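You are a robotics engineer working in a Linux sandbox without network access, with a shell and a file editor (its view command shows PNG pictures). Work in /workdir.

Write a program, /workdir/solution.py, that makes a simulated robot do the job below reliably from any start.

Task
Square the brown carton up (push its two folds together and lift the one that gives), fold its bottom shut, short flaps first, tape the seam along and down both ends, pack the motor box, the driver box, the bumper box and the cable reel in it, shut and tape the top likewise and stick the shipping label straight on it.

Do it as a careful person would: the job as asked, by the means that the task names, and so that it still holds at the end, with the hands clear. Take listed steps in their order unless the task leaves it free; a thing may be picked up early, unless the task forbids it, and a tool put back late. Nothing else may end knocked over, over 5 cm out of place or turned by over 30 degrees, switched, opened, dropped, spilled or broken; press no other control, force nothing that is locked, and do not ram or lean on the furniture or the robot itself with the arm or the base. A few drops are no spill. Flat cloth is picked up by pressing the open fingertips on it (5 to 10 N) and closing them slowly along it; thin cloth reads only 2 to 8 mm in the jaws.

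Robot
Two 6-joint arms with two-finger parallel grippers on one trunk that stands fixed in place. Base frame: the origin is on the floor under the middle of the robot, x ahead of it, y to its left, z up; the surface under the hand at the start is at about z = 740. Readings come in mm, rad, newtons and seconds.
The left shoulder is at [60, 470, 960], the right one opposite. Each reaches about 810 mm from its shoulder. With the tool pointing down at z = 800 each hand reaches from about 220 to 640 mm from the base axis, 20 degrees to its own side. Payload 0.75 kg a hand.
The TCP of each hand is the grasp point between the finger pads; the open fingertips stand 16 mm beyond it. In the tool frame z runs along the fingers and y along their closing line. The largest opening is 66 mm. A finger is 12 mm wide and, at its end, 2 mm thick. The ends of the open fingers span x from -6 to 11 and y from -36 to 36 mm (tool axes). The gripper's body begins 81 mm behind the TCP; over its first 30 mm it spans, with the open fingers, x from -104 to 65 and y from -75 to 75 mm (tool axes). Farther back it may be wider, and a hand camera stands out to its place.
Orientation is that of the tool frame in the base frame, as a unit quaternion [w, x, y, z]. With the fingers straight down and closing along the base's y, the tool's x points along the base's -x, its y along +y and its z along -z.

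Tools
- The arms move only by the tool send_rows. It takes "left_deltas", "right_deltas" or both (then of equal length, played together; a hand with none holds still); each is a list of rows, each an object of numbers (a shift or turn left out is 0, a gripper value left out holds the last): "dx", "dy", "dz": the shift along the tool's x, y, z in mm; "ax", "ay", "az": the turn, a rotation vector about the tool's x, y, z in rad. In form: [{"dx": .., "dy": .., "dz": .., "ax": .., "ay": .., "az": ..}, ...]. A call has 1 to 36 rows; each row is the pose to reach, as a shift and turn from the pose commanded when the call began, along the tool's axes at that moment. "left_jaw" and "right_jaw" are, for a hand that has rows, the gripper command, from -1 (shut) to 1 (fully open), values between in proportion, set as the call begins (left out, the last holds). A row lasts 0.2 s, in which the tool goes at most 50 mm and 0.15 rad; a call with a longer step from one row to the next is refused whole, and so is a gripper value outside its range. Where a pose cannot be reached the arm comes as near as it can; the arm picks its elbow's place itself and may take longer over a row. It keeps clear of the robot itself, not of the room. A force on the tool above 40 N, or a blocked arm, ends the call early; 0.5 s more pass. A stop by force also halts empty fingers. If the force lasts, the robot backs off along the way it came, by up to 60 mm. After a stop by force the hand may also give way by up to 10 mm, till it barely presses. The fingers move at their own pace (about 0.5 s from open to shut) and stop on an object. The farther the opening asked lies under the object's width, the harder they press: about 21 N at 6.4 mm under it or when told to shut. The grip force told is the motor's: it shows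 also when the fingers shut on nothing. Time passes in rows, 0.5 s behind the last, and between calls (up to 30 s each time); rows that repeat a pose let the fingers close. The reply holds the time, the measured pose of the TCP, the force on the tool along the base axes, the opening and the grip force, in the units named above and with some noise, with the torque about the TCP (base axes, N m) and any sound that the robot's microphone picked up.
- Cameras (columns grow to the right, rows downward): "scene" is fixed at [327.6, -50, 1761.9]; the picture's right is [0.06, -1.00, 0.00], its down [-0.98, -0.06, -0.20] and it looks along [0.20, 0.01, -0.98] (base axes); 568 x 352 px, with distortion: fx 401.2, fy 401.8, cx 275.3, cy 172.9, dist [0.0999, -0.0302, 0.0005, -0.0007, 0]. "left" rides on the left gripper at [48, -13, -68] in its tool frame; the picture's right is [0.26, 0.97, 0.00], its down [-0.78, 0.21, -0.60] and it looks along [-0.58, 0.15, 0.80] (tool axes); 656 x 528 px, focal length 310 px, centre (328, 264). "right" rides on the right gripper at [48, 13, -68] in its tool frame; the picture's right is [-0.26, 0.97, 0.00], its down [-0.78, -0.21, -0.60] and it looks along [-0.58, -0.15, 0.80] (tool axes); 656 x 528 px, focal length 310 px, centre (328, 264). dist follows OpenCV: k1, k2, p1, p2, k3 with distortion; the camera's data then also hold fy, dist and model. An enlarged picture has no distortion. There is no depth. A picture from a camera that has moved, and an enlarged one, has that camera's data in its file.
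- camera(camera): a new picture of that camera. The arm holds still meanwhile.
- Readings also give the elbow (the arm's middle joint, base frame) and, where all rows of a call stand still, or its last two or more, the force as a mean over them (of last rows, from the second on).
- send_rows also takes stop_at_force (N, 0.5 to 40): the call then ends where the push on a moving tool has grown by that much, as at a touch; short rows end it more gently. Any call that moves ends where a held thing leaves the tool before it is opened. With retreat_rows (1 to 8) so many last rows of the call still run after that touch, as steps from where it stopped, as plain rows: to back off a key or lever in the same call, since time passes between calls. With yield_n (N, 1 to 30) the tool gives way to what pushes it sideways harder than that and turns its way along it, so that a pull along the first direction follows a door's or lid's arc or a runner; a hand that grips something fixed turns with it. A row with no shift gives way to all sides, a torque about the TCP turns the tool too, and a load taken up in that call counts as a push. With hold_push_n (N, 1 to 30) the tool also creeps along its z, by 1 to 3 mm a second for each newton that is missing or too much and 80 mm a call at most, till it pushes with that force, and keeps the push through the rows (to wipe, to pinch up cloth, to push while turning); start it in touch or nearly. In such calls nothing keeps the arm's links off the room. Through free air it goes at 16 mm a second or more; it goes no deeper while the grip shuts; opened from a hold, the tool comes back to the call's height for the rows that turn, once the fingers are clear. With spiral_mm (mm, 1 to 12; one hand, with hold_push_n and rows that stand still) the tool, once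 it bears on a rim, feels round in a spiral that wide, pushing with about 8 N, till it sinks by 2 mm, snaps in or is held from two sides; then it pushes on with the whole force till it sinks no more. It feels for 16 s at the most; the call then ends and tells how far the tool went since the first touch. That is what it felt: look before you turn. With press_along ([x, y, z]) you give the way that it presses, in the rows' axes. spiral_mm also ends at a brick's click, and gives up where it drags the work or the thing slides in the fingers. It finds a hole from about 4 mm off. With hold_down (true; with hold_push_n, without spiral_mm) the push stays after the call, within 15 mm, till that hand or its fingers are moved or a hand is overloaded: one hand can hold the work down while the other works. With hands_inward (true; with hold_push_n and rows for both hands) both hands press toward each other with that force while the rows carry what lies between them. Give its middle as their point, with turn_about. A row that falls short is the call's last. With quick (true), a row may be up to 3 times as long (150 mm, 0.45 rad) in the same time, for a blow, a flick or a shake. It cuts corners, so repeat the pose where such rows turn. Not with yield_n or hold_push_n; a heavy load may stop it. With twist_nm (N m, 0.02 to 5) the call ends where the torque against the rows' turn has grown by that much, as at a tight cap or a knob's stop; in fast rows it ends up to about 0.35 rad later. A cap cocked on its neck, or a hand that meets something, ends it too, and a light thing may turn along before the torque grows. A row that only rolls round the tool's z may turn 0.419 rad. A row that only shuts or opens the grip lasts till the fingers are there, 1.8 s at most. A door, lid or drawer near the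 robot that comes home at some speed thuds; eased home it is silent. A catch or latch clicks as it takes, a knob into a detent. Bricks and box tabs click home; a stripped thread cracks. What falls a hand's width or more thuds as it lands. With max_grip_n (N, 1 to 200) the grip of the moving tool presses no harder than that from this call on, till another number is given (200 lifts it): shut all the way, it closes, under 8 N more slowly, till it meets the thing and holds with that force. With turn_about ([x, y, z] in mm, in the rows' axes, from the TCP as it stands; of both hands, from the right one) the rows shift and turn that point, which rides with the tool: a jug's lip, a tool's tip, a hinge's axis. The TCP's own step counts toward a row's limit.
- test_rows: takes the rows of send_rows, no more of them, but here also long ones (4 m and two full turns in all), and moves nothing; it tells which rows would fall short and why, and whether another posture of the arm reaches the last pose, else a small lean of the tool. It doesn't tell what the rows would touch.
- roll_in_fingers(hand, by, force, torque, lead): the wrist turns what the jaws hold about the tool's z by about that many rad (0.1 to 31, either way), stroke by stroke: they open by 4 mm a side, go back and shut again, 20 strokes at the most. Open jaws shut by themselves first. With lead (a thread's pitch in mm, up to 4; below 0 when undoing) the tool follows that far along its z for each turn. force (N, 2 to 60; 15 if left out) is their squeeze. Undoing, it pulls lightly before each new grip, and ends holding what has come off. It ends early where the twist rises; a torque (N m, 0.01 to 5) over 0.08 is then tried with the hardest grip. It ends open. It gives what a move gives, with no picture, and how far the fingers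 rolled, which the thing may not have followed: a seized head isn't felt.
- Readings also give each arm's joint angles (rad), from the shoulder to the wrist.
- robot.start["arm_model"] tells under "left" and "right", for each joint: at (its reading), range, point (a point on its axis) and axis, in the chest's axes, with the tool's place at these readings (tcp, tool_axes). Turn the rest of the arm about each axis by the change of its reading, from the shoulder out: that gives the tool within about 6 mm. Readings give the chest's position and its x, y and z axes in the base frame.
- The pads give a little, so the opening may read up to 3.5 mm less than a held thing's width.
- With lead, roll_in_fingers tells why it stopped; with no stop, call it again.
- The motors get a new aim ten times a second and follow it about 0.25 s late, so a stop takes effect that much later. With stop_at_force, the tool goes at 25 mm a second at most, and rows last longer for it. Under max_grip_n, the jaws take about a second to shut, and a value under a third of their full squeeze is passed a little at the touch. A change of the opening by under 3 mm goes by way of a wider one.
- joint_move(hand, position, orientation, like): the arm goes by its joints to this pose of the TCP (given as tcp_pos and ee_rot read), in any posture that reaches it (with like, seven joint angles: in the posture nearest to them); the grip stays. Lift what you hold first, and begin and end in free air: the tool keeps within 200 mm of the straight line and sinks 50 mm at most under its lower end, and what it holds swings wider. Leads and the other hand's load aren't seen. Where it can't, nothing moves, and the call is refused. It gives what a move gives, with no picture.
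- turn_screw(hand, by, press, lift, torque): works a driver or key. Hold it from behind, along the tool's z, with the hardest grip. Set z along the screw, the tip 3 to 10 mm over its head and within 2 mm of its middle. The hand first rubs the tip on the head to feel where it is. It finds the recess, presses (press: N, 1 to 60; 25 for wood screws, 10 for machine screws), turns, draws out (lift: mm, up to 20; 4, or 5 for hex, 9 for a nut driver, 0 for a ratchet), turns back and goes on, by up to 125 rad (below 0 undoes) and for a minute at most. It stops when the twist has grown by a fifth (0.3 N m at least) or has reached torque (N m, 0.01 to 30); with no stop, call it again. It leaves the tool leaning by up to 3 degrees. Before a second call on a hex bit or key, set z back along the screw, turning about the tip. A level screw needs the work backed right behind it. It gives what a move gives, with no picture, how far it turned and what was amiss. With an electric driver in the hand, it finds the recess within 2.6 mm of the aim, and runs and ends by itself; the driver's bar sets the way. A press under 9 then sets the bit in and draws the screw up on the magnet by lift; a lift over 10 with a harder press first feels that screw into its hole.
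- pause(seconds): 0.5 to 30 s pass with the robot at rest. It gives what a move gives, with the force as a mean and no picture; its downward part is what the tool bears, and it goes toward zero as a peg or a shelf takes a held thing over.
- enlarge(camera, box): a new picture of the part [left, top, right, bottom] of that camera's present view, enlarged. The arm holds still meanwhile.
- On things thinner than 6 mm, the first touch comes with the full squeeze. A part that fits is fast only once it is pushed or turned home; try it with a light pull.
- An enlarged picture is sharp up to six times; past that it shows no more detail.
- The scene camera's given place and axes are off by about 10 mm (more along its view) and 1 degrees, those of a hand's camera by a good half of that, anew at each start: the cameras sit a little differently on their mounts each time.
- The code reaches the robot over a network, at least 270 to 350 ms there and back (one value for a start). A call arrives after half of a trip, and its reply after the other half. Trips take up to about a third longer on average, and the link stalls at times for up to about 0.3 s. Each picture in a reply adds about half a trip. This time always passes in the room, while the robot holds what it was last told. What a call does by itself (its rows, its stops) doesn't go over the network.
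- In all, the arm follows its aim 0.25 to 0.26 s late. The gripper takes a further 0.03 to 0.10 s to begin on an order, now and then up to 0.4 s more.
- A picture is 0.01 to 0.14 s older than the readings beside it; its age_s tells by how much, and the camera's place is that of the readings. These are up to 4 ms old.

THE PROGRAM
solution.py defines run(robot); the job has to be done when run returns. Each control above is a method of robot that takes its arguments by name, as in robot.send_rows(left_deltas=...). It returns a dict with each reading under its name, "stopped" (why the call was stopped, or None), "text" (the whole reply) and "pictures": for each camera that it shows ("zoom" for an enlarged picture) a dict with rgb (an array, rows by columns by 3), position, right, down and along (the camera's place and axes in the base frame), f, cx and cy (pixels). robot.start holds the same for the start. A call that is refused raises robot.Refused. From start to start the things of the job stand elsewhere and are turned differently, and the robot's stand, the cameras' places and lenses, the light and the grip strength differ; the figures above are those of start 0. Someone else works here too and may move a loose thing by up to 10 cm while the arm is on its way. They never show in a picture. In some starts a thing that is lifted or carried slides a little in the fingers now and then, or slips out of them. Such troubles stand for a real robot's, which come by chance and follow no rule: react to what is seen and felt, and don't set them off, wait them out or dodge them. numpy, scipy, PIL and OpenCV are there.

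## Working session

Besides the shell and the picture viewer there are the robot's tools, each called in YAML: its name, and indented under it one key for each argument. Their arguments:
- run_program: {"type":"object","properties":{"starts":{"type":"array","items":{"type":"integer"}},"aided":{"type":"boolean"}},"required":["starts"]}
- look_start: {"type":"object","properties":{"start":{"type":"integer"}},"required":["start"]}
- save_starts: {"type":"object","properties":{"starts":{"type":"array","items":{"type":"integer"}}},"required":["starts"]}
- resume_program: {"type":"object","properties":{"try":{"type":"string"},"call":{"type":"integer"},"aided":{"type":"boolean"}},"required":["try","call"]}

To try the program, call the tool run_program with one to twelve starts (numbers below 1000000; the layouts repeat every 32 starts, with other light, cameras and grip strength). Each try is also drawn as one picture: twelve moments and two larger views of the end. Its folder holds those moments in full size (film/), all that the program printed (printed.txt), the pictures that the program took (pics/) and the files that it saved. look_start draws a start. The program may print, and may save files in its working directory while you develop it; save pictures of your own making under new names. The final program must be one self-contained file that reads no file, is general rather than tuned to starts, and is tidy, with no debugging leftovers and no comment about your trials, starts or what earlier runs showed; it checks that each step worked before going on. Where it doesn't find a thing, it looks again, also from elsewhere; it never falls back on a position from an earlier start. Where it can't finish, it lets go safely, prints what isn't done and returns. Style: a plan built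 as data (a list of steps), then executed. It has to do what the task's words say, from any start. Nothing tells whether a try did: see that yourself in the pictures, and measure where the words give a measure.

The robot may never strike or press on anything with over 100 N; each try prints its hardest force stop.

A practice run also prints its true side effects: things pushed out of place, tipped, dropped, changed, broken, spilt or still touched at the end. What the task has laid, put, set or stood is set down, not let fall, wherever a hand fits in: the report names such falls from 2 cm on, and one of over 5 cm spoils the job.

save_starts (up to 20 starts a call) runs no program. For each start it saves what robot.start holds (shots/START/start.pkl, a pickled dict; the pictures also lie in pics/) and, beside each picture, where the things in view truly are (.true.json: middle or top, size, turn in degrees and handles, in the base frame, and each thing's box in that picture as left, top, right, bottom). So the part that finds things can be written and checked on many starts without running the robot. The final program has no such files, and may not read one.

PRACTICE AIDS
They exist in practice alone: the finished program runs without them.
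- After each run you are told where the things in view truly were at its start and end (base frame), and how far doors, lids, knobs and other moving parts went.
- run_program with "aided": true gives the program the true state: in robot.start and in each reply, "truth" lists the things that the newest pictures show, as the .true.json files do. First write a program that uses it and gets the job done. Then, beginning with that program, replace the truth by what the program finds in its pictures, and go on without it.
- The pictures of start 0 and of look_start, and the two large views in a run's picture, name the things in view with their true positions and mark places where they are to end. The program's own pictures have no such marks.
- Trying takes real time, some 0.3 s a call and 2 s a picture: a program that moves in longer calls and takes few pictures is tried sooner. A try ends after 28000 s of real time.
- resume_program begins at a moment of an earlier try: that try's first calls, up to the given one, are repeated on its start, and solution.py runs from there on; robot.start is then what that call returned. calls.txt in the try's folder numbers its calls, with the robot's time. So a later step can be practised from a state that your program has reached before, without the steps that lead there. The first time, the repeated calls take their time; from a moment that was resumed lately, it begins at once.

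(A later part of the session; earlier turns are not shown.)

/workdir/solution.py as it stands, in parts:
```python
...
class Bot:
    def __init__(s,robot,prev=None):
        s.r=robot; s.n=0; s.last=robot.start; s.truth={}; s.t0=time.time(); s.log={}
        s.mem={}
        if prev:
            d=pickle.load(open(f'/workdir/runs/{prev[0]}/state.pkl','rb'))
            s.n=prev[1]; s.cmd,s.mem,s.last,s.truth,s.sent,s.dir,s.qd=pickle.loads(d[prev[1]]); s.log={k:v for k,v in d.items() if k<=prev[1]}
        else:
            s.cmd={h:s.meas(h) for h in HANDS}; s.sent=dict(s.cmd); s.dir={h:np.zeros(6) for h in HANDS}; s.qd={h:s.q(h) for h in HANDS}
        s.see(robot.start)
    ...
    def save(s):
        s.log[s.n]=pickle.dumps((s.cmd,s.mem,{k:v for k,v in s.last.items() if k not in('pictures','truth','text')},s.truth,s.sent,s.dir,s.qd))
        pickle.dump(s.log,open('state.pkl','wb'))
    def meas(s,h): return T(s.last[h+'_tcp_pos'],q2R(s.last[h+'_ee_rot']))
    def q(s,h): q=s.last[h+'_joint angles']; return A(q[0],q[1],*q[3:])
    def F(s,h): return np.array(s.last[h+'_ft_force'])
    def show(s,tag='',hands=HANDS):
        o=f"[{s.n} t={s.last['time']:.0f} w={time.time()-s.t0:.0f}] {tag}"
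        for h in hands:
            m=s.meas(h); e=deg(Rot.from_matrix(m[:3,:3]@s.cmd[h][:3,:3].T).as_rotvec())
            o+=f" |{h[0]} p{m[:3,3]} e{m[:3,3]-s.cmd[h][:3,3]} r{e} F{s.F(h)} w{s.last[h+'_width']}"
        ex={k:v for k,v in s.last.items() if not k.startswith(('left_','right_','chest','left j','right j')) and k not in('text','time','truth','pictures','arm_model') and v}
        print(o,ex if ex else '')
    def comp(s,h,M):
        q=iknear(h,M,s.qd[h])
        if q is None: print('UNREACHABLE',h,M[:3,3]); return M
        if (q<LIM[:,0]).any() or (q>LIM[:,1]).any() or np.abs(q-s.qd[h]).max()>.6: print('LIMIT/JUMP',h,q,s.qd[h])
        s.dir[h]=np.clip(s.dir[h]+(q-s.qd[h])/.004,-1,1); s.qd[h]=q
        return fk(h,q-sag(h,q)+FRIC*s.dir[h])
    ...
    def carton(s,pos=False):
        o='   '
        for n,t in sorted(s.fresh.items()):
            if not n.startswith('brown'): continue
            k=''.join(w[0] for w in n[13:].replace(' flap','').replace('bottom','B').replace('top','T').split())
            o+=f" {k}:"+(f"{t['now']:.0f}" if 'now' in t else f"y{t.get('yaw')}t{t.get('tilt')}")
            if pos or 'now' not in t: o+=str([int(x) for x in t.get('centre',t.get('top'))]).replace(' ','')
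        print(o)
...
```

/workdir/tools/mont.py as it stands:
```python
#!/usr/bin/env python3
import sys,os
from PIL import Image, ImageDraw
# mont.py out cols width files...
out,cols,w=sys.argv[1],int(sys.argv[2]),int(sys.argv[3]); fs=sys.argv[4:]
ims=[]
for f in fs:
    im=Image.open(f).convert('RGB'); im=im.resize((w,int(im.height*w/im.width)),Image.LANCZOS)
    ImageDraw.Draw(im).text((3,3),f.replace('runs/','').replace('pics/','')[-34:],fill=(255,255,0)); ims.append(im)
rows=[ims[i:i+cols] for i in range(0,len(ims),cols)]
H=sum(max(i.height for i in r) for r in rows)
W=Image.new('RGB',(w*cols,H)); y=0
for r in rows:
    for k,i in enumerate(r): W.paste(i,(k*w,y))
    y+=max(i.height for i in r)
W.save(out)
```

View /workdir/v/a.png

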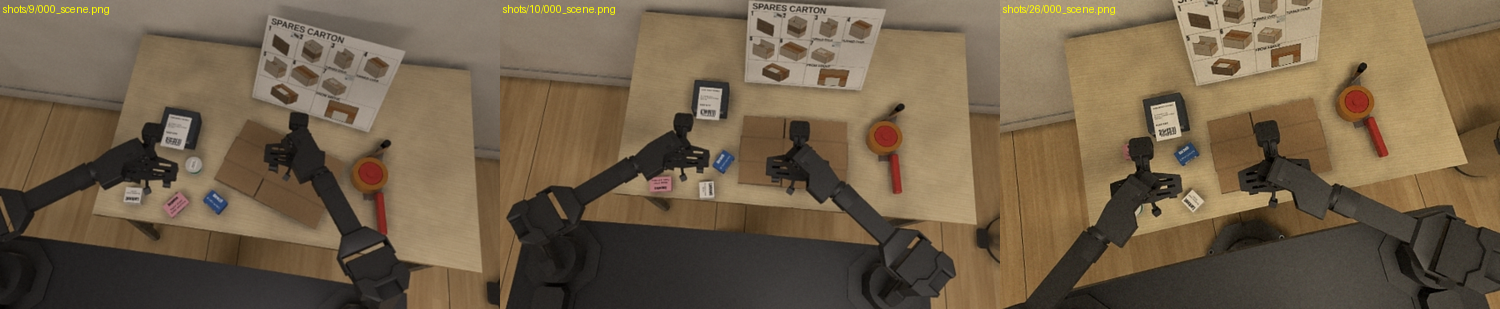

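```bash
cd /workdir; mkdir -p src; cat > src/a_core.py <<'E'
import numpy as np
import cv2
from scipy.optimize import least_squares
from scipy.spatial.transform import Rotation

# ---------------------------------------------------------------- geometry (mm; angles in degrees unless named q)

X, Y, Z = np.eye(3)
inv, norm = np.linalg.inv, np.linalg.norm


def vec(*values):
    return np.array(values, float)


def unit(v):
    return np.asarray(v, float) / norm(v)


def sin(degrees):
    return np.sin(np.radians(degrees))


def cos(degrees):
    return np.cos(np.radians(degrees))


def heading(v):
    return np.degrees(np.arctan2(v[1], v[0]))


def wrap(degrees, period=360):
    return (degrees + period / 2) % period - period / 2


def rot(axis, degrees):
    return Rotation.from_rotvec(unit(axis) * np.radians(degrees)).as_matrix()


def frame(z, x=None, y=None):
    """Rotation with this z axis, and with its x or y axis as near as can be to the one given."""
    z = unit(z)
    x = np.cross(y, z) if x is None else x - z * np.dot(x, z)
    return np.column_stack([unit(x), np.cross(z, unit(x)), z])


def pose(position=(0, 0, 0), rotation=np.eye(3)):
    matrix = np.eye(4)
    matrix[:3, :3], matrix[:3, 3] = rotation, position
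    return matrix


def flat_pose(x, y, z, yaw):
    return pose((x, y, z), rot(Z, yaw))


def small_pose(six):
    return pose(six[:3], Rotation.from_rotvec(six[3:]).as_matrix())


def apply(matrix, points):
    return np.asarray(points, float) @ matrix[:3, :3].T + matrix[:3, 3]


def raised(matrix, height):
    return pose(height * Z) @ matrix


def backed(matrix, distance):
    return matrix @ pose(-distance * Z)


def between(a, b, t):
    turn = Rotation.from_matrix(a[:3, :3].T @ b[:3, :3]).as_rotvec()
    return pose((1 - t) * a[:3, 3] + t * b[:3, 3], a[:3, :3] @ Rotation.from_rotvec(t * turn).as_matrix())


def gap(a, b):
    """Distance and angle between two poses."""
    cosine = (np.trace(a[:3, :3].T @ b[:3, :3]) - 1) / 2
    return norm(a[:3, 3] - b[:3, 3]), np.degrees(np.arccos(np.clip(cosine, -1, 1)))


def rx(q):
    c, s = np.cos(q), np.sin(q)
    return np.array([[1, 0, 0], [0, c, -s], [0, s, c]])


def ry(q):
    c, s = np.cos(q), np.sin(q)
    return np.array([[c, 0, s], [0, 1, 0], [-s, 0, c]])


def rz(q):
    c, s = np.cos(q), np.sin(q)
    return np.array([[c, -s, 0], [s, c, 0], [0, 0, 1]])


class Trouble(Exception):
    """A step did not go as it should."""


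# ---------------------------------------------------------------- the arms

HANDS = ('left', 'right')
TABLE = 740.0
UPPER_ARM, FOREARM, HAND_LENGTH = 305.9, 300.0, 199.8
ELBOW_CRANK = np.arctan2(60, 300)
WRIST_TO_TOOL = np.array([[0, 0, 1.0], [0, 1, 0], [-1, 0, 0]])
Q_MIN = vec(-3.054, -1.815, 0.035, -3.054, -1.833, -3.054)
Q_MAX = vec(3.054, 1.222, 3.107, 3.054, 2.199, 3.054)
STIFFNESS = vec(80, 250, 210, 80, 45, 11) * 1000  # N mm per rad
TIP = 16.0  # how far the fingertips stand beyond the TCP


class Arm:
    """Kinematics of one arm, with the errors of its joints' zeros, its sag and its friction."""

    def __init__(self, name):
        self.name = name
        self.side = 1 if name == 'left' else -1
        self.shoulder = vec(60, 470 * self.side, 960)
        self.q_error, self.base_error = np.zeros(6), np.zeros(3)
        self.mount = pose((48, -13 * self.side, -68),
                          frame(vec(-0.58, 0.15 * self.side, 0.80), x=vec(0.26 * self.side, 0.97, 0)))
        self.load = (0.0, np.zeros(3))  # weight held, and where it acts in the tool frame
        self.goal = self.q_goal = self.sent = None  # pose wanted, readings wanted, pose last commanded
        self.rub = np.zeros(6)  # the way that each joint last moved
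        self.push = np.zeros(3)

    def chain(self, q):
        """Tool pose, joint axes and points on them, as the robot reckons them from its readings."""
        s = -self.side
        waist = rz(s * q[0])
        elbow = self.shoulder + waist @ ry(q[1] + ELBOW_CRANK)[:, 2] * UPPER_ARM
        fore = waist @ ry(q[1] + q[2] - np.pi / 2)
        wrist = elbow + fore[:, 0] * FOREARM
        rolled = fore @ rx(s * q[3])
        hand = rolled @ ry(q[4]) @ rx(s * q[5])
        axes = np.array([s * Z, waist[:, 1], waist[:, 1], s * fore[:, 0], rolled[:, 1], s * hand[:, 0]])
        points = np.array([self.shoulder, self.shoulder, elbow, wrist, wrist, wrist])
        return pose(wrist + hand[:, 0] * HAND_LENGTH, hand @ WRIST_TO_TOOL), axes, points

    def true_pose(self, q):
        return pose(self.base_error) @ self.chain(q + self.q_error)[0]

    def postures(self, target):
        """Joint readings at which the tool truly has this pose: wrist bent down, then wrist bent up."""
        s = -self.side
        wrist = target[:3, 3] - self.base_error - target[:3, 2] * HAND_LENGTH - self.shoulder
        reach = norm(wrist)
        if not 100 < reach < UPPER_ARM + FOREARM - 2:
            return []
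        waist = np.arctan2(wrist[1], wrist[0])
        q1 = (np.arctan2(np.hypot(*wrist[:2]), wrist[2]) - ELBOW_CRANK
              - np.arccos((UPPER_ARM ** 2 + reach ** 2 - FOREARM ** 2) / (2 * UPPER_ARM * reach)))
        q2 = ELBOW_CRANK + np.arccos((reach ** 2 - UPPER_ARM ** 2 - FOREARM ** 2) / (2 * UPPER_ARM * FOREARM))
        rest = (rz(waist) @ ry(q1 + q2 - np.pi / 2)).T @ target[:3, :3] @ WRIST_TO_TOOL.T
        bend = np.arccos(np.clip(rest[0, 0], -1, 1))
        return [vec(s * waist, q1, q2, s * np.arctan2(k * rest[1, 0], -k * rest[2, 0]), k * bend,
                    s * np.arctan2(k * rest[0, 1], k * rest[0, 2])) - self.q_error for k in (1, -1)]

    def solve(self, target, near):
        options = self.postures(target)
        if not options:
            raise Trouble(f'the {self.name} arm cannot reach {np.round(target[:3, 3])}')
        return min(options, key=lambda q: np.abs(q - near).sum())

    def command(self, q, push):
        """The pose to command so that the joints come to q and the tool exerts this force."""
        self.rub = np.clip(self.rub + (q - self.q_goal) / 0.004, -1, 1)
        self.q_goal = q
        tool, axes, points = self.chain(q)
        upper, fore, along, across = (axes @ np.cross(v, -Z) for v in (
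            unit(points[2] - points[1]), unit(points[3] - points[2]), tool[:3, 2], tool[:3, 0]))
        sag = (vec(0, 17, 0, 0, 0, 0) * upper + vec(0, 12.3, 9.9, 0, 0, 0) * fore
               + vec(0, 3, 3.6, 10.5, 6.8, 0) * along + vec(0, -1.3, 1.5, -1.6, -2.5, 0) * across) / 1000
        weight, where = self.load
        sag -= weight * np.cross(axes, apply(tool, where) - points)[:, 2] / STIFFNESS
        effort = np.cross(axes, tool[:3, 3] - points) @ push / STIFFNESS - sag
        friction = vec(4.6, 3.6, 6.3, 5, 3.8, 7.4) / 1000 + vec(0, 0.48, 0.45, 0, 0, 0) * np.abs(effort)
        return self.chain(q + effort + friction * self.rub)[0]


class View:
    """A picture, and the place and lens of the camera that took it."""

    def __init__(self, picture, place):
        self.rgb, self.place = picture['rgb'], place
        self.focal = vec(picture['f'], picture.get('fy') or picture['f'])
        self.centre = vec(picture['cx'], picture['cy'])
        self.dist = np.zeros(5) if picture.get('dist') is None else vec(*picture['dist'])

    def distort(self, x, y):
        k1, k2, p1, p2, k3 = self.dist
        r = np.minimum(x * x + y * y, 2)
        gain = 1 + r * (k1 + r * (k2 + r * k3))
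        return np.stack([x * gain + 2 * p1 * x * y + p2 * (r + 2 * x * x),
                         y * gain + 2 * p2 * x * y + p1 * (r + 2 * y * y)], -1)

    def pixels(self, points):
        local = apply(inv(self.place), points)
        depth = np.maximum(local[..., 2], 1.0)
        return self.centre + self.focal * self.distort(local[..., 0] / depth, local[..., 1] / depth)

    def rays(self, pixels):
        wanted = (np.asarray(pixels, float) - self.centre) / self.focal
        plain = wanted.copy()
        for _ in range(8):
            plain += wanted - self.distort(plain[..., 0], plain[..., 1])
        return plain @ self.place[:3, :2].T + self.place[:3, 2]

    def at_height(self, pixels, z):
        rays = self.rays(pixels)
        return self.place[:3, 3] + rays * ((z - self.place[2, 3]) / rays[..., 2])[..., None]


class Rig:
    """The robot, spoken to in true poses."""

    def __init__(self, robot):
        self.robot, self.reading = robot, robot.start
        self.arms = {name: Arm(name) for name in HANDS}
        self.scene_error = np.eye(4)
        for name in HANDS:
            self.adopt(name)

    def call(self, tool, **arguments):
        reply = getattr(self.robot, tool)(**arguments)
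        if 'left_tcp_pos' in reply:
            self.reading = reply
        return reply

    def q(self, hand):
        return np.delete(self.reading[hand + '_joint angles'], 2)

    def where(self, hand):
        return self.arms[hand].true_pose(self.q(hand))

    def width(self, hand):
        return self.reading[hand + '_width']

    def adopt(self, hand):
        """Take the place that the arm has got to as its goal."""
        arm = self.arms[hand]
        arm.q_goal, arm.goal, arm.push = self.q(hand), self.where(hand), np.zeros(3)
        arm.sent = arm.chain(arm.q_goal)[0]

    def jump(self, hand, target, wrist_up=False):
        """Go through free air by the joints."""
        arm = self.arms[hand]
        q = arm.postures(target)[wrist_up]
        arm.goal, arm.push, arm.sent = target, np.zeros(3), arm.command(q, np.zeros(3))
        turn = np.roll(Rotation.from_matrix(arm.sent[:3, :3]).as_quat(), 1)
        return self.call('joint_move', hand=hand, position=arm.sent[:3, 3].tolist(), orientation=turn.tolist(),
                         like=np.insert(q, 2, 0).tolist())

    def move(self, speed=160, turn=32, rest=0, push=None, **options):
        """Take left= and right= through their poses in step; push= gives the forces to end with."""
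        paths = {hand: options.pop(hand) for hand in HANDS if hand in options}
        paths = {hand: path if isinstance(path, list) else [path] for hand, path in paths.items()}
        legs = max(map(len, paths.values()))
        paths = {hand: [self.arms[hand].goal] + path + path[-1:] * (legs - len(path)) for hand, path in paths.items()}
        rows = []
        for leg in range(legs):
            size = max(np.max(np.divide(gap(*path[leg:leg + 2]), (speed, turn))) for path in paths.values())
            count = max(1, int(np.ceil(size / 0.2 - 1e-6)))
            rows += [{hand: between(*path[leg:leg + 2], (i + 1) / count) for hand, path in paths.items()}
                     for i in range(count)]
        forces = {hand: np.linspace(self.arms[hand].push, (push or {}).get(hand, np.zeros(3)), min(len(rows), 4) + 1)[1:]
                  for hand in paths}
        rows += rows[-1:] * rest
        for first in range(0, len(rows), 36):
            for hand in paths:
                arm = self.arms[hand]
                origin, deltas = inv(arm.sent), []
                for i in range(first, min(first + 36, len(rows))):
                    arm.goal, arm.push = rows[i][hand], forces[hand][min(i, len(forces[hand]) - 1)]
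                    wanted = arm.command(arm.solve(arm.goal, arm.q_goal), arm.push)
                    arm.sent = between(arm.sent, wanted, 1 / max(1, *np.divide(gap(arm.sent, wanted), (49, 8.4))))
                    step = origin @ arm.sent
                    values = [*step[:3, 3], *Rotation.from_matrix(step[:3, :3]).as_rotvec()]
                    deltas.append(dict(zip(('dx', 'dy', 'dz', 'ax', 'ay', 'az'), map(float, values))))
                options[hand + '_deltas'] = deltas
            stopped = self.call('send_rows', **options)['stopped']
            if stopped:
                for hand in paths:
                    self.adopt(hand)
                raise Trouble(f'a move was stopped: {stopped}')

    def jaws(self, rest=2, **options):
        """Set the openings of left= and right=, in mm."""
        for hand in HANDS:
            if hand in options:
                options[hand + '_jaw'] = float(np.clip(options[hand] / 33 - 1, -1, 1))
                options[hand] = self.arms[hand].goal
        self.move(rest=rest, push={hand: arm.push for hand, arm in self.arms.items()}, **options)

    def view(self, camera, box=None):
        if box is None:
            picture = self.call('camera', camera=camera)['pictures'][camera]
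        else:
            picture = self.call('enlarge', camera=camera, box=[int(v) for v in box])['pictures']['zoom']
        if camera in HANDS:
            return View(picture, self.where(camera) @ self.arms[camera].mount)
        return self.scene_view(picture)

    def scene_view(self, picture):
        told = pose(picture['position'], frame(vec(*picture['along']), x=vec(*picture['right'])))
        return View(picture, told @ self.scene_error)

    def close_up(self, point, size):
        """An enlarged scene picture that shows size mm around this point."""
        whole = self.scene_view(self.robot.start['pictures']['scene'])
        limit = vec(*whole.rgb.shape[1::-1])
        share = min(1, size * whole.focal[0] / apply(inv(whole.place), point)[2] / limit[1])
        corner = np.clip(whole.pixels(point) - share * limit / 2, 0, (1 - share) * limit)
        return self.view('scene', [*corner, *(corner + share * limit)])
E
cat > dev/dbg.py <<'E'

# ================= development helpers
import os, pickle, time, re
np.set_printoptions(precision=1, suppress=True, linewidth=200)
START = int(re.search(r'start(\d+)', os.getcwd()).group(1)) if 'start' in os.getcwd() else 0
VAR = START // 32
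KNOWN = {0: ([-21.5,-4.5,4.5,70,-12,0],[-.5,3.6,1],[2,.5,2,-6.3,-41,0],[-7.6,.3,1]),
         9: ([-2,-2.3,3,9.4,39.7,0],[8.7,.5,0],[-3,-.6,.9,11.4,18.5,0],[4.2,-.5,.3]),
         10: ([-19,1,2,44,7,0],[2,1.7,2],[7,10,0,-29,10,0],[0,1.4,6])}
class Dev(Rig):
    def __init__(s, robot, prev=None, known=True):
        s.n = 0; s.log = {}; s.truth = {}; s.fresh = {}; s.mem = {}; s.t0 = time.time(); s.quiet = False
        Rig.__init__(s, robot)
        if prev:
            d = pickle.load(open(f'/workdir/runs/{prev[0]}/state.pkl', 'rb'))
            s.n = prev[1]; s.log = {k: v for k, v in d.items() if k <= prev[1]}
            arms, s.mem, s.reading, s.truth, s.scene_error, s.first = pickle.loads(d[prev[1]])
            for h in HANDS: s.arms[h].__dict__.update(arms[h])
            robot.start.setdefault('pictures', {}); robot.start['pictures']['scene'] = dict(s.first, rgb=np.zeros((352, 568, 3), np.uint8))
        else:
            s.first = {k: v for k, v in robot.start['pictures']['scene'].items() if k != 'rgb'}
            f = f'/workdir/dev/cal/{START % 32}.pkl'
            k = pickle.load(open(f, 'rb')) if os.path.exists(f) else KNOWN.get(START % 32)
            if known and k:
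                for h, a, b in (('left', k[0], k[1]), ('right', k[2], k[3])):
                    s.arms[h].q_error = vec(*a) / 1000; s.arms[h].base_error = vec(*b); s.adopt(h)
        s.see(robot.start)
    def see(s, r):
        if r.get('truth'): s.fresh = {t['name']: t for t in r['truth']}; s.truth.update(s.fresh)
    def call(s, tool, **k):
        r = Rig.call(s, tool, **k); s.n += 1; s.see(r)
        if getattr(s.robot, 'dry', False) is True:
            for h in HANDS: s.reading[h + '_joint angles'] = np.insert(s.arms[h].q_goal, 2, 0)
        s.save(); return r
    def save(s):
        s.log[s.n] = pickle.dumps(({h: s.arms[h].__dict__ for h in HANDS}, s.mem, {k: v for k, v in s.reading.items() if k not in ('pictures', 'truth', 'text', 'arm_model')}, s.truth, s.scene_error, s.first))
        global LAST; LAST = s
    def show(s, tag='', hands=HANDS):
        o = f"[{s.n} t={s.reading['time']:.0f}] {tag}"
        for h in hands:
            m = s.where(h); g = s.arms[h].goal
            o += f" |{h[0]} p{np.round(m[:3,3]).astype(int)} e{m[:3,3]-g[:3,3]} F{np.round(s.reading[h+'_ft_force']).astype(int)} w{s.width(h)}"
        print(re.sub(r'\[ +', '[', re.sub(' +', ' ', o)))
    def move(s, tag=None, **k):
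        hands = [h for h in HANDS if h in k]
        try: Rig.move(s, **k)
        except Trouble as e:
            s.save(); s.show('STOP ' + str(tag), hands); raise
        if tag is not None: s.show(tag, hands)
    def hlook(s, h, p, size=200):
        v = View(dict(rgb=None, f=310, cx=328, cy=264), s.where(h) @ s.arms[h].mount)
        u = v.pixels(p); hh = size / 2 * 310 / apply(inv(v.place), p)[2]; ww = hh * 656 / 528
        return s.view(h, [max(0, u[0] - ww), max(0, u[1] - hh), min(656, u[0] + ww), min(528, u[1] + hh)])
    def carton(s, pos=False):
        o = '   '
        for n, t in sorted(s.fresh.items()):
            if not n.startswith('brown'): continue
            k = ''.join(w[0] for w in n[13:].replace(' flap', '').replace('bottom', 'B').replace('top', 'T').split())
            o += f" {k}:" + (f"{t['now']:.0f}" if 'now' in t else f"y{t.get('yaw')}t{t.get('tilt')}")
            if pos or 'now' not in t: o += str([int(x) for x in t.get('centre', t.get('top'))]).replace(' ', '')
        print(o)
    def peek(s, p=(430, -150, 800), size=450, pos=False):
        s.close_up(vec(*p), size); s.carton(pos)
_solve = Arm.solve
def solve(self, target, near):
    q = _solve(self, target, near)
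    if (q < Q_MIN + .02).any() or (q > Q_MAX - .02).any() or np.abs(q - near).max() > .6: print('LIMIT/JUMP', self.name, target[:3, 3], np.round(q, 2).tolist(), np.round(near, 2).tolist())
    return q
Arm.solve = solve
def tip(p, R, off=(0, 0, TIP)): return pose(p, R) @ pose(-vec(*off))
def lean(az, tilt): return vec(cos(az) * sin(tilt), sin(az) * sin(tilt), -cos(tilt))
DOWN = frame(-Z, y=Y)
def run(robot):
    try: main(robot)
    except Exception:
        import traceback; print(traceback.format_exc()[-600:])
    try: pickle.dump(LAST.log, open('state.pkl', 'wb'))
    except Exception as e: print(e)
    print(' ' * 3000)
E
cat > tools/mk.sh <<'E'
#!/bin/bash
# mk.sh START : solution.py = src + dev helpers + stdin, then dry run
cd /workdir; cat src/[a-y]_*.py dev/dbg.py > solution.py; tee dev/exp.py >> solution.py; for s in "$@"; do python3 tools/dry.py $s; done
E
cat > tools/dry.py <<'E'
import sys,os,pickle,json,io,contextlib,importlib.util,numpy as np
st=int(sys.argv[1])%32
os.makedirs(f'/tmp/dry_start{sys.argv[1]}',exist_ok=True); os.chdir(f'/tmp/dry_start{sys.argv[1]}')
spec=importlib.util.spec_from_file_location('sol','/workdir/solution.py'); S=importlib.util.module_from_spec(spec); sys.modules['sol']=S; spec.loader.exec_module(S)
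class Mock:
    dry=True
    class Refused(Exception): pass
    def __init__(s):
        s.start=pickle.load(open(f'/workdir/shots/{st}/start.pkl','rb'))
        s.start['truth']=[t for c in('scene','left','right') for t in json.load(open(f'/workdir/shots/{st}/pics/000_{c}.true.json'))['things']]
        s.s=dict(s.start); s.s['pictures']=dict(s.s['pictures'],zoom=s.s['pictures']['scene']); s.s['stopped']=None; s.s.pop('truth')
        if 'prev=' in open('/workdir/dev/exp.py').read(): s.start.pop('truth')
    def __getattr__(s,n): return lambda **k: dict(s.s)
o=io.StringIO()
with contextlib.redirect_stdout(o): S.run(Mock())
L=o.getvalue().splitlines()
bad=[l[:200] for l in L if any(k in l for k in('Trouble','LIMIT','Error','File "','COLL','DRY'))]
print('\n'.join(bad[:14]) if bad else 'dry ok')
E
cat > tools/last.sh <<'E'
#!/bin/bash
# last.sh cols width [sed range] : logs of the newest run (all its starts, or S=start) and a montage of its pictures
cd /workdir; N=$(ls runs | tail -1 | cut -c1-3); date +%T; F=""
for R in runs/${N}_start${S:-*}; do echo $R; grep -v '^ *$' $R/printed.txt | cut -c1-${W:-260}; F="$F $(ls $R/pics/*.png | grep -v '/000_' | sed -n "${3:-1,99p}")"; done
[ -n "${F// /}" ] && tools/mont.py v/a.png ${1:-4} ${2:-400} $F
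E
tools/mk.sh 10 <<'E'
def main(robot):
    b=Dev(robot)
    C=flat_pose(470,-125,TABLE,0)
    RL=frame(lean(-75,45),x=-Z); RR=frame(lean(75,40),x=-Z)
    L=lambda y,z: C@tip((0,y,z),RL); R=lambda y,z: C@tip((0,y,z),RR)
    b.jump('left',L(130,120)); b.jump('right',R(-280,120))
    b.move(left=L(128,8),right=R(-280,8),left_jaw=-1,right_jaw=-1,tag='down')
    b.view('left'); b.view('right')
    b.move(left=L(112,5),right=R(-262,5),speed=30,tag='touch')
    b.move(left=L(110,5),right=R(-260,5),push=dict(left=vec(0,-5,-1),right=vec(0,5,0)),rest=3,tag='push')
    b.view('left'); b.view('right'); b.peek()
    def arc(a): return R(-110-150*cos(a),2+150*sin(a)-a/9)
    for a0,a1,f in((2,15,5),(15,45,3),(45,90,0)):
        b.move(left=L(110,5),right=[arc(a) for a in np.linspace(a0,a1,6)[1:]],speed=50,push=dict(left=vec(0,-f,-1),right=vec(0,f,0)),tag=f'arc{a1}')
        b.peek(); b.view('right')
    b.move(right=R(-180,140),speed=50,tag='rel'); b.peek()
E
```

```text
dry ok
```

run_program:
  starts: [10]
  aided: true

```text
start 10: the program ran to its end; ended at 22 s after 17 calls; force stops 0; side effects: spares carton right is still touched; spares carton back is still touched; spares carton left is still touched; picture: runs/013_start10/film.png
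truly, at the start (base frame, mm): brown carton middle [470.0, -125.0, 742.0], turned -90.0 degrees; motor box middle [311.0, 81.0, 759.0], turned -171.0 degrees; brown carton inside top [428.0, -125.0, 818.0], turned -90.0 degrees; driver box middle [320.0, 238.0, 751.0], turned 98.0 degrees; bumper box middle [414.0, 36.0, 756.0], turned -30.0 degrees; cable reel middle [467.0, 207.0, 757.0], turned -19.0 degrees; shipping label middle [600.0, 100.0, 815.0], turned -90.0 degrees; brown carton left bottom flap middle [388.0, -90.0, 748.0], turned to 0.0 degrees (shut 90.0, open 0.0); brown carton front bottom flap middle [384.0, -125.0, 742.0], turned to 0.0 degrees (shut 90.0, open 0.0); brown carton back bottom flap middle [384.0, -275.0, 751.0], turned to 0.0 degrees (shut 90.0, open 0.0); brown carton left wall middle [470.0, -90.0, 748.0], turned to 2.0 degrees (shut 90.0, open 0.0); brown carton back wall middle [470.0, -275.0, 751.0], turned to 178.0 degrees (shut 90.0, open 0.0); label feeder middle [626.0, 100.0, 777.0], turned -90.0 degrees; brown carton left top flap middle [552.0, -90.0, 748.0], turned to 0.0 degrees (shut 90.0, open 0.0); brown carton front top flap middle [556.0, -125.0, 742.0], turned to 0.0 degrees (shut 90.0, open 0.0); brown carton back top flap middle [556.0, -275.0, 751.0], turned to 0.0 degrees (shut 90.0, open 0.0)
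truly, at the end (base frame, mm): brown carton middle [489.0, -107.0, 784.0], turned -86.0 degrees; motor box middle [311.0, 81.0, 759.0], turned -171.0 degrees; brown carton inside top [445.0, -80.0, 855.0], turned -86.0 degrees; driver box middle [320.0, 238.0, 751.0], turned 98.0 degrees; bumper box middle [407.0, 32.0, 756.0], turned -35.0 degrees; cable reel middle [467.0, 207.0, 757.0], turned -19.0 degrees; shipping label middle [600.0, 100.0, 815.0], turned -90.0 degrees; brown carton left wall middle [487.0, -73.0, 777.0], turned to 2.1 degrees (shut 90.0, open 0.0); brown carton right wall middle [499.0, -277.0, 859.0], turned to 2.1 degrees (shut 90.0, open 0.0); brown carton left bottom flap middle [404.0, -78.0, 777.0], turned to 0.0 degrees (shut 90.0, open 0.0); brown carton left top flap middle [569.0, -67.0, 777.0], turned to 0.0 degrees (shut 90.0, open 0.0); brown carton right bottom flap middle [417.0, -282.0, 859.0], turned to -0.0 degrees (shut 90.0, open 0.0); brown carton right top flap middle [582.0, -271.0, 859.0], turned to -0.0 degrees (shut 90.0, open 0.0); brown carton back wall middle [497.0, -242.0, 851.0], turned to 177.9 degrees (shut 90.0, open 0.0); brown carton front bottom flap middle [403.0, -113.0, 784.0], turned to 0.0 degrees (shut 90.0, open 0.0); brown carton front top flap middle [575.0, -102.0, 784.0], turned to 0.0 degrees (shut 90.0, open 0.0)
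truly, parts that move: brown carton left bottom flap turns from 90 (shut) to 0 (open) degrees: 0 at the start, 0 to 0 on the way, 0 at the end; brown carton front bottom flap turns from 90 (shut) to 0 (open) degrees: 0 at the start, 0 to 0 on the way, 0 at the end; brown carton back bottom flap turns from 90 (shut) to 0 (open) degrees: 0 at the start, 0 to 0 on the way, 0 at the end; brown carton left wall turns from 90 (shut) to 0 (open) degrees: 2 at the start, 2 to 2.1 on the way, 2.1 at the end; brown carton back wall turns from 90 (shut) to 0 (open) degrees: 178 at the start, 177.9 to 178 on the way, 177.9 at the end; brown carton left top flap turns from 90 (shut) to 0 (open) degrees: 0 at the start, 0 to 0 on the way, 0 at the end; brown carton front top flap turns from 90 (shut) to 0 (open) degrees: 0 at the start, 0 to 0 on the way, 0 at the end; brown carton back top flap turns from 90 (shut) to 0 (open) degrees: 0 at the start, 0 to 0 on the way, 0 at the end
```

```bash
cd /workdir; tools/last.sh 4 400
```

```text
14:01:41
runs/013_start10
[3 t=7] down |l p[473 15 768] e[5.5 0.8 8.4] F[-3 4 7] w0.0 |r p[469 -415 760] e[1.9 -0.3 -0.7] F[-6 1 5] w0.0
[6 t=10] touch |l p[476 1 762] e[8.8 2.8 6. ] F[-4 6 6] w0.0 |r p[472 -411 759] e[4.3 -14.5 2.1] F[1 -7 11] w0.0
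[7 t=11] push |l p[464 -12 761] e[-2.9 -7.8 4.5] F[-6 9 6] w0.0 |r p[470 -400 760] e[2.7 -4.9 2.3] F[3 -8 3] w0.0
    :y-89.0t0[468,-129,742] bw:178 fB:0 i:y-89.0tNone[425,-130,818] lB:0 lT:0 lw:2 rB:-0 rT:-0 rw:2
[11 t=14] arc15 |l p[465 -12 761] e[-2.1 -7.5 5.1] F[-5 11 6] w0.0 |r p[468 -397 793] e[0.5 -7.4 2.1] F[5 -7 -3] w0.0
    :y-89.0t5[468,-129,752] bw:178 fB:0 i:y-89.0tNone[426,-122,828] lB:0 lT:0 lw:2 rB:-0 rT:-0 rw:2
[14 t=18] arc45 |l p[473 -4 760] e[5.9 -0.1 4. ] F[-4 10 8] w0.0 |r p[475 -378 858] e[7.3 -27. 2.7] F[-1 -14 0] w0.0
    :y-89.0t16[476,-119,771] bw:178 fB:0 fT:0 i:y-89.0tNone[434,-99,845] lB:0 lT:0 lw:2 rB:-0 rT:-0 rw:2
[17 t=22] STOP arc90 |l p[481 3 761] e[0. 0. 0.] F[-1 0 1] w0.0 |r p[498 -355 902] e[0. 0. 0.] F[2 1 1] w0.0
 for a in np.linspace(a0,a1,6)[1:]],speed=50,push=dict(left=vec(0,-f,-1),right=vec(0,f,0)),tag=f'arc{a1}')
    ~~~~~~^^^^^^^^^^^^^^^^^^^^^^^^^^^^^^^^^^^^^^^^^^^^^^^^^^^^^^^^^^^^^^^^^^^^^^^^^^^^^^^^^^^^^^^^^^^^^^^^^^^^^^^^^^^^^^^^^^^^^^^^^^^^^^^^^^^^^^
  File "solution.py", line 364, in move
    try: Rig.move(s, **k)
         ~~~~~~~~^^^^^^^^
  File "solution.py", line 289, in move
    raise Trouble(f'a move was stopped: {stopped}')
<run_path>.Trouble: a move was stopped: stopped in row 11 (right hand): the arm was blocked (hand on something outside); the commanded pose is now the measured one
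```

View /workdir/v/a.png

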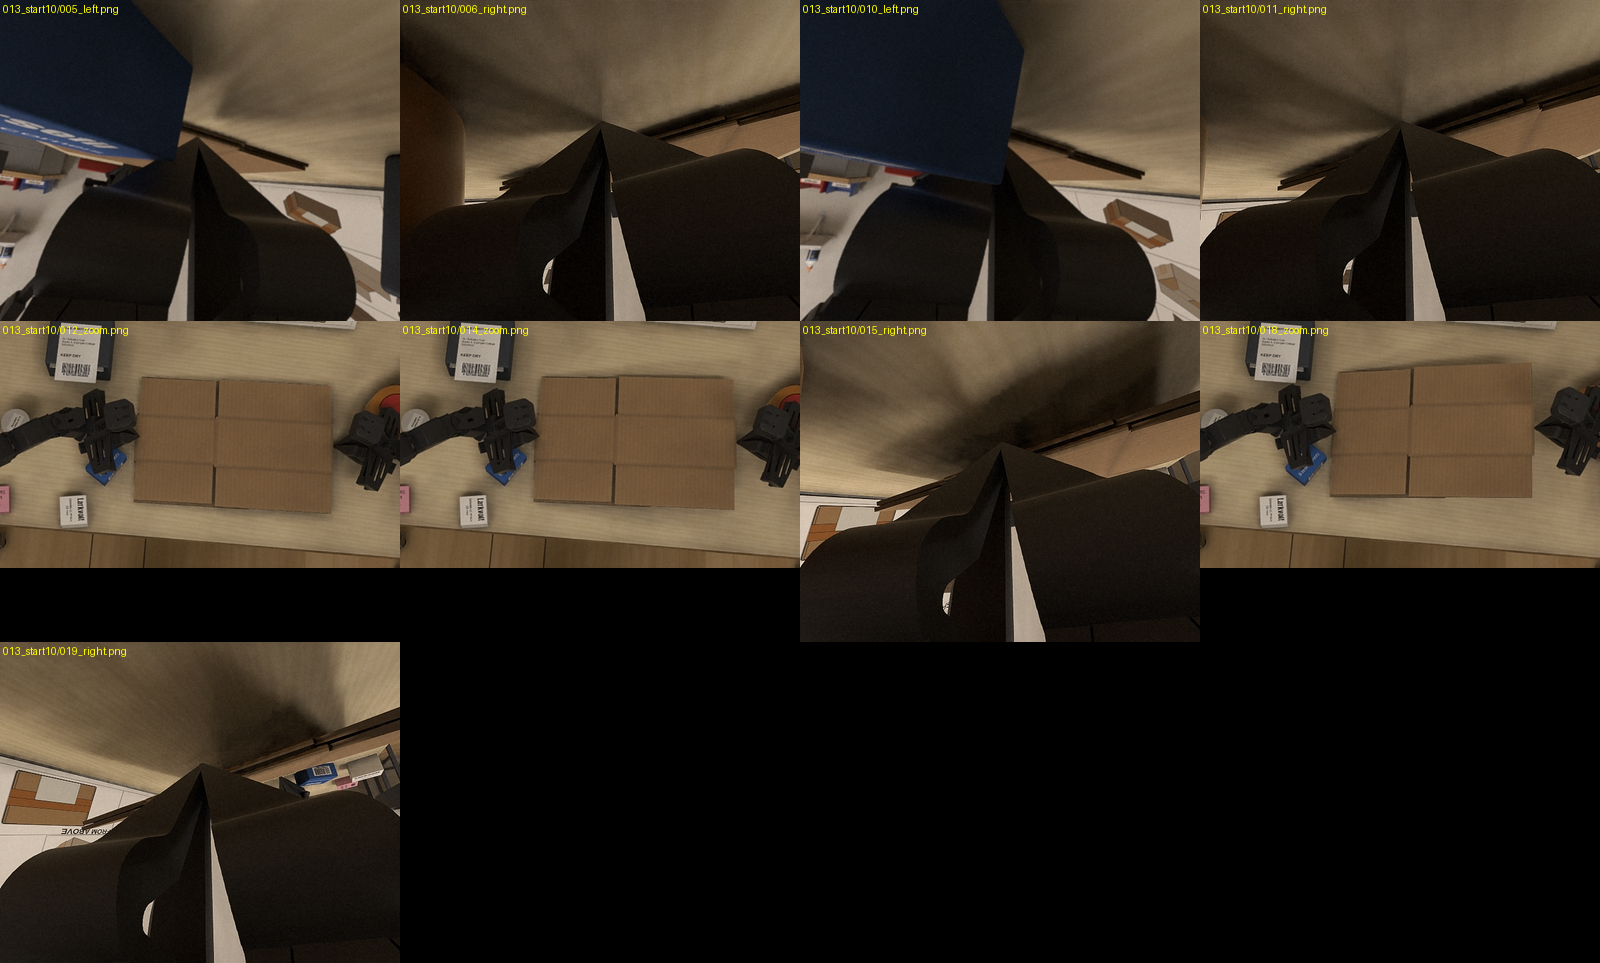

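```bash
cd /workdir; tools/mk.sh 10 <<'E'
def aim(b,h,eye,target):
    m=b.arms[h].mount; v=unit(m[:3,2]-0.42*m[:3,1]); R=frame(target-eye,x=-Z)@frame(v,x=X).T
    return pose(eye-R@m[:3,3],R)
def main(robot):
    b=Dev(robot)
    C=flat_pose(470,-125,TABLE,0)
    for eye,t,s in (((-110,-340,45),(-48,-260,8),40),((-190,-290,40),(-120,-250,8),50),((-210,-170,40),(-122,-110,6),50)):
        t=apply(C,t); M=aim(b,'right',apply(C,eye),t)
        b.jump('right',raised(M,80)); b.move(right=M,tag='look'); b.hlook('right',t,s); b.move(right=raised(M,80))
E
```

```text
LIMIT/JUMP right [ 357.2 -381.2  806.2] [-0.03, 0.38, 2.78, 2.56, 0.96, -3.11] [-0.03, 0.21, 2.8, 2.5, 0.85, -3.0]
LIMIT/JUMP right [ 357.2 -381.2  779.5] [-0.03, 0.54, 2.75, 2.61, 1.07, 3.09] [-0.03, 0.38, 2.78, 2.56, 0.96, -3.11]
LIMIT/JUMP right [ 357.2 -381.2  806.2] [-0.03, 0.38, 2.78, 2.56, 0.96, -3.11] [-0.03, 0.54, 2.75, 2.61, 1.07, 3.09]
LIMIT/JUMP right [ 334.1 -255.3  838.6] [0.65, 0.26, 2.74, 3.16, 0.88, -3.1] [0.65, 0.1, 2.75, 3.15, 0.73, -3.1]
LIMIT/JUMP right [ 334.1 -255.3  812. ] [0.65, 0.41, 2.72, 3.16, 1.02, -3.11] [0.65, 0.26, 2.74, 3.16, 0.88, -3.1]
LIMIT/JUMP right [ 334.1 -255.3  785.3] [0.65, 0.56, 2.69, 3.16, 1.13, -3.11] [0.65, 0.41, 2.72, 3.16, 1.02, -3.11]
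LIMIT/JUMP right [ 334.1 -255.3  812. ] [0.65, 0.41, 2.72, 3.16, 1.02, -3.11] [0.65, 0.56, 2.69, 3.16, 1.13, -3.11]
LIMIT/JUMP right [ 334.1 -255.3  838.6] [0.65, 0.26, 2.74, 3.16, 0.88, -3.1] [0.65, 0.41, 2.72, 3.16, 1.02, -3.11]
LIMIT/JUMP right [ 334.1 -255.3  865.3] [0.65, 0.1, 2.75, 3.15, 0.73, -3.1] [0.65, 0.26, 2.74, 3.16, 0.88, -3.1]
```

run_program:
  starts: [10]
  aided: true

```text
start 10: the program ran to its end; ended at 19 s after 12 calls; force stops 0; side effects: none; picture: runs/014_start10/film.png
truly, at the start (base frame, mm): brown carton middle [470.0, -125.0, 742.0], turned -90.0 degrees; motor box middle [311.0, 81.0, 759.0], turned -171.0 degrees; brown carton inside top [428.0, -125.0, 818.0], turned -90.0 degrees; driver box middle [320.0, 238.0, 751.0], turned 98.0 degrees; bumper box middle [414.0, 36.0, 756.0], turned -30.0 degrees; cable reel middle [467.0, 207.0, 757.0], turned -19.0 degrees; shipping label middle [600.0, 100.0, 815.0], turned -90.0 degrees; brown carton left bottom flap middle [388.0, -90.0, 748.0], turned to 0.0 degrees (shut 90.0, open 0.0); brown carton front bottom flap middle [384.0, -125.0, 742.0], turned to 0.0 degrees (shut 90.0, open 0.0); brown carton back bottom flap middle [384.0, -275.0, 751.0], turned to 0.0 degrees (shut 90.0, open 0.0); brown carton left wall middle [470.0, -90.0, 748.0], turned to 2.0 degrees (shut 90.0, open 0.0); brown carton back wall middle [470.0, -275.0, 751.0], turned to 178.0 degrees (shut 90.0, open 0.0); label feeder middle [626.0, 100.0, 777.0], turned -90.0 degrees; brown carton left top flap middle [552.0, -90.0, 748.0], turned to 0.0 degrees (shut 90.0, open 0.0); brown carton front top flap middle [556.0, -125.0, 742.0], turned to 0.0 degrees (shut 90.0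, open 0.0); brown carton back top flap middle [556.0, -275.0, 751.0], turned to 0.0 degrees (shut 90.0, open 0.0)
truly, at the end (base frame, mm): brown carton middle [470.0, -125.0, 742.0], turned -90.0 degrees; motor box middle [311.0, 81.0, 759.0], turned -171.0 degrees; brown carton inside top [428.0, -125.0, 818.0], turned -90.0 degrees; driver box middle [320.0, 238.0, 751.0], turned 98.0 degrees; bumper box middle [414.0, 36.0, 756.0], turned -30.0 degrees; cable reel middle [467.0, 207.0, 757.0], turned -19.0 degrees; shipping label middle [600.0, 100.0, 815.0], turned -90.0 degrees; brown carton back bottom flap middle [384.0, -275.0, 751.0], turned to 0.0 degrees (shut 90.0, open 0.0); brown carton right bottom flap middle [388.0, -310.0, 744.0], turned to -0.0 degrees (shut 90.0, open 0.0); brown carton back wall middle [470.0, -275.0, 751.0], turned to 178.0 degrees (shut 90.0, open 0.0); brown carton front bottom flap middle [384.0, -125.0, 742.0], turned to 0.0 degrees (shut 90.0, open 0.0); brown carton left bottom flap middle [388.0, -90.0, 748.0], turned to 0.0 degrees (shut 90.0, open 0.0); brown carton left wall middle [470.0, -90.0, 748.0], turned to 2.0 degrees (shut 90.0, open 0.0); brown carton back top flap middle [556.0, -275.0, 751.0], turned to 0.0 degrees (shut 90.0, open 0.0); brown carton front top flap middle [556.0, -125.0, 742.0], turned to 0.0 degrees (shut 90.0, open 0.0); brown carton left top flap middle [552.0, -90.0, 748.0], turned to 0.0 degrees (shut 90.0, open 0.0)
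truly, parts that move: brown carton left bottom flap turns from 90 (shut) to 0 (open) degrees: 0 at the start, 0 to 0 on the way, 0 at the end; brown carton front bottom flap turns from 90 (shut) to 0 (open) degrees: 0 at the start, 0 to 0 on the way, 0 at the end; brown carton back bottom flap turns from 90 (shut) to 0 (open) degrees: 0 at the start, 0 to 0 on the way, 0 at the end; brown carton left wall turns from 90 (shut) to 0 (open) degrees: 2 at the start, 2 to 2 on the way, 2 at the end; brown carton back wall turns from 90 (shut) to 0 (open) degrees: 178 at the start, 178 to 178 on the way, 178 at the end; brown carton left top flap turns from 90 (shut) to 0 (open) degrees: 0 at the start, 0 to 0 on the way, 0 at the end; brown carton front top flap turns from 90 (shut) to 0 (open) degrees: 0 at the start, 0 to 0 on the way, 0 at the end; brown carton back top flap turns from 90 (shut) to 0 (open) degrees: 0 at the start, 0 to 0 on the way, 0 at the end
```

```bash
cd /workdir; tools/last.sh 3 520
```

```text
14:03:42
runs/014_start10
[2 t=5] look |r p[419 -404 788] e[0.3 0.1 1. ] F[-3 2 3] w66.1
LIMIT/JUMP right [ 357.2 -381.2  806.2] [-0.03, 0.38, 2.78, 2.56, 0.96, -3.11] [-0.03, 0.21, 2.8, 2.5, 0.85, -3.0]
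LIMIT/JUMP right [ 357.2 -381.2  779.5] [-0.03, 0.54, 2.75, 2.61, 1.07, 3.09] [-0.03, 0.38, 2.78, 2.56, 0.96, -3.11]
[6 t=10] look |r p[356 -380 819] e[-1.4 1.6 39.7] F[-2 0 4] w66.1
LIMIT/JUMP right [ 357.2 -381.2  806.2] [-0.03, 0.38, 2.78, 2.56, 0.96, -3.11] [-0.03, 0.54, 2.75, 2.61, 1.07, 3.09]
LIMIT/JUMP right [ 334.1 -255.3  838.6] [0.65, 0.26, 2.74, 3.16, 0.88, -3.1] [0.65, 0.1, 2.75, 3.15, 0.73, -3.1]
LIMIT/JUMP right [ 334.1 -255.3  812. ] [0.65, 0.41, 2.72, 3.16, 1.02, -3.11] [0.65, 0.26, 2.74, 3.16, 0.88, -3.1]
LIMIT/JUMP right [ 334.1 -255.3  785.3] [0.65, 0.56, 2.69, 3.16, 1.13, -3.11] [0.65, 0.41, 2.72, 3.16, 1.02, -3.11]
[10 t=16] look |r p[333 -256 782] e[-1.4 -0.9 -3.3] F[-2 -2 4] w66.1
LIMIT/JUMP right [ 334.1 -255.3  812. ] [0.65, 0.41, 2.72, 3.16, 1.02, -3.11] [0.65, 0.56, 2.69, 3.16, 1.13, -3.11]
LIMIT/JUMP right [ 334.1 -255.3  838.6] [0.65, 0.26, 2.74, 3.16, 0.88, -3.1] [0.65, 0.41, 2.72, 3.16, 1.02, -3.11]
LIMIT/JUMP right [ 334.1 -255.3  865.3] [0.65, 0.1, 2.75, 3.15, 0.73, -3.1] [0.65, 0.26, 2.74, 3.16, 0.88, -3.1]
```

View /workdir/v/a.png

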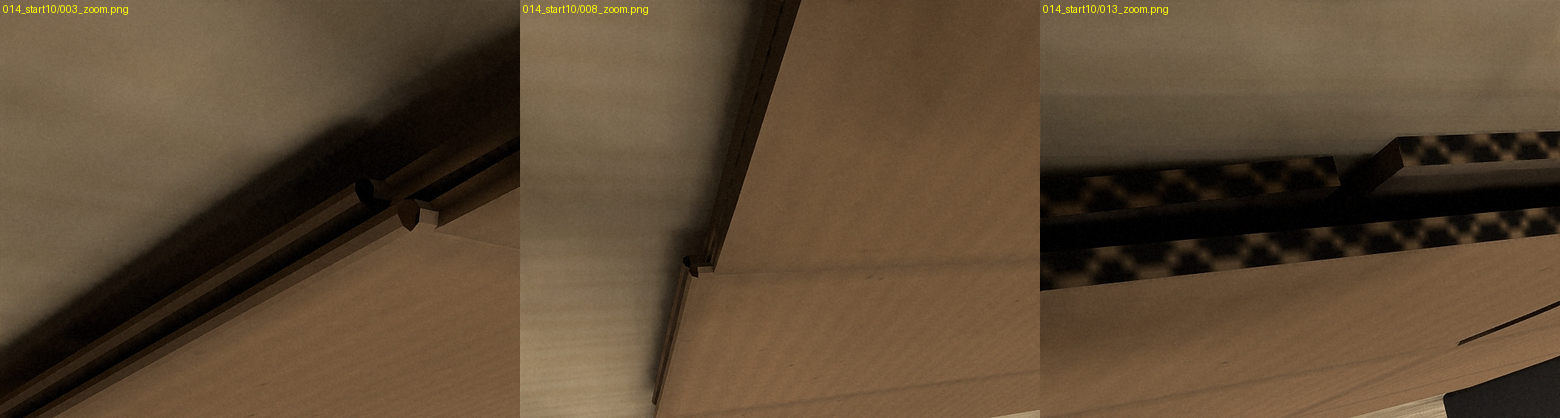

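```bash
cd /workdir
tools/mk.sh 10 42 <<'E'
def main(robot):
    b=Dev(robot)
    def st(tag):
        t=b.truth; c=t['brown carton']; print('   ',tag,'lw',t['brown carton left wall']['now'],c['centre'],c['yaw'],c['tilt'])
    def CC():
        c=b.truth['brown carton']; return flat_pose(*c['centre'][:2],TABLE,c['yaw']+90)
    tl=(20,35)[VAR]
    RL=frame(lean(-90,tl),x=-Z); RR=frame(lean(90,tl),x=-Z)
    C=flat_pose(470,-125,TABLE,0)
    L=lambda y,z: C@tip((0,y,z),RL,(-6,0,16)); R=lambda y,z: C@tip((0,y,z),RR,(-6,0,16))
    b.jump('left',L(130,120)); b.jump('right',R(-280,120)); b.peek()
    for zl,zr in (((4,4),(4,7)),((7,9),(7,12)))[VAR]:
        b.move(left=L(118,25),right=R(-268,25),left_jaw=-1,right_jaw=-1)
        b.move(left=L(116,zl),right=R(-266,zr),speed=40,tag='down')
        for f in (8,16,24):
            b.move(left=L(112,zl),right=R(-262,zr+(f>8)*4),push=dict(left=vec(0,-f,0),right=vec(0,f,0)),rest=15,tag=f'push{f}'); st(f)
        b.peek(); st('pic')
        b.move(left=L(112,zl),right=R(-262,zr+15),speed=10,push=dict(left=vec(0,-f,0),right=vec(0,f,0)),rest=25,tag='lift'); b.peek(); st('lift')
        b.hlook('left',apply(b.where('left'),(0,0,16)),60); b.hlook('right',apply(b.where('right'),(0,0,16)),60)
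        if b.truth['brown carton left wall']['now']>5: break
        b.move(left=L(112,zl),right=R(-262,zr),speed=20)
        b.move(left=L(125,25),right=R(-275,25)); b.peek(); C=CC()
E
```

```text
dry ok
dry ok
```

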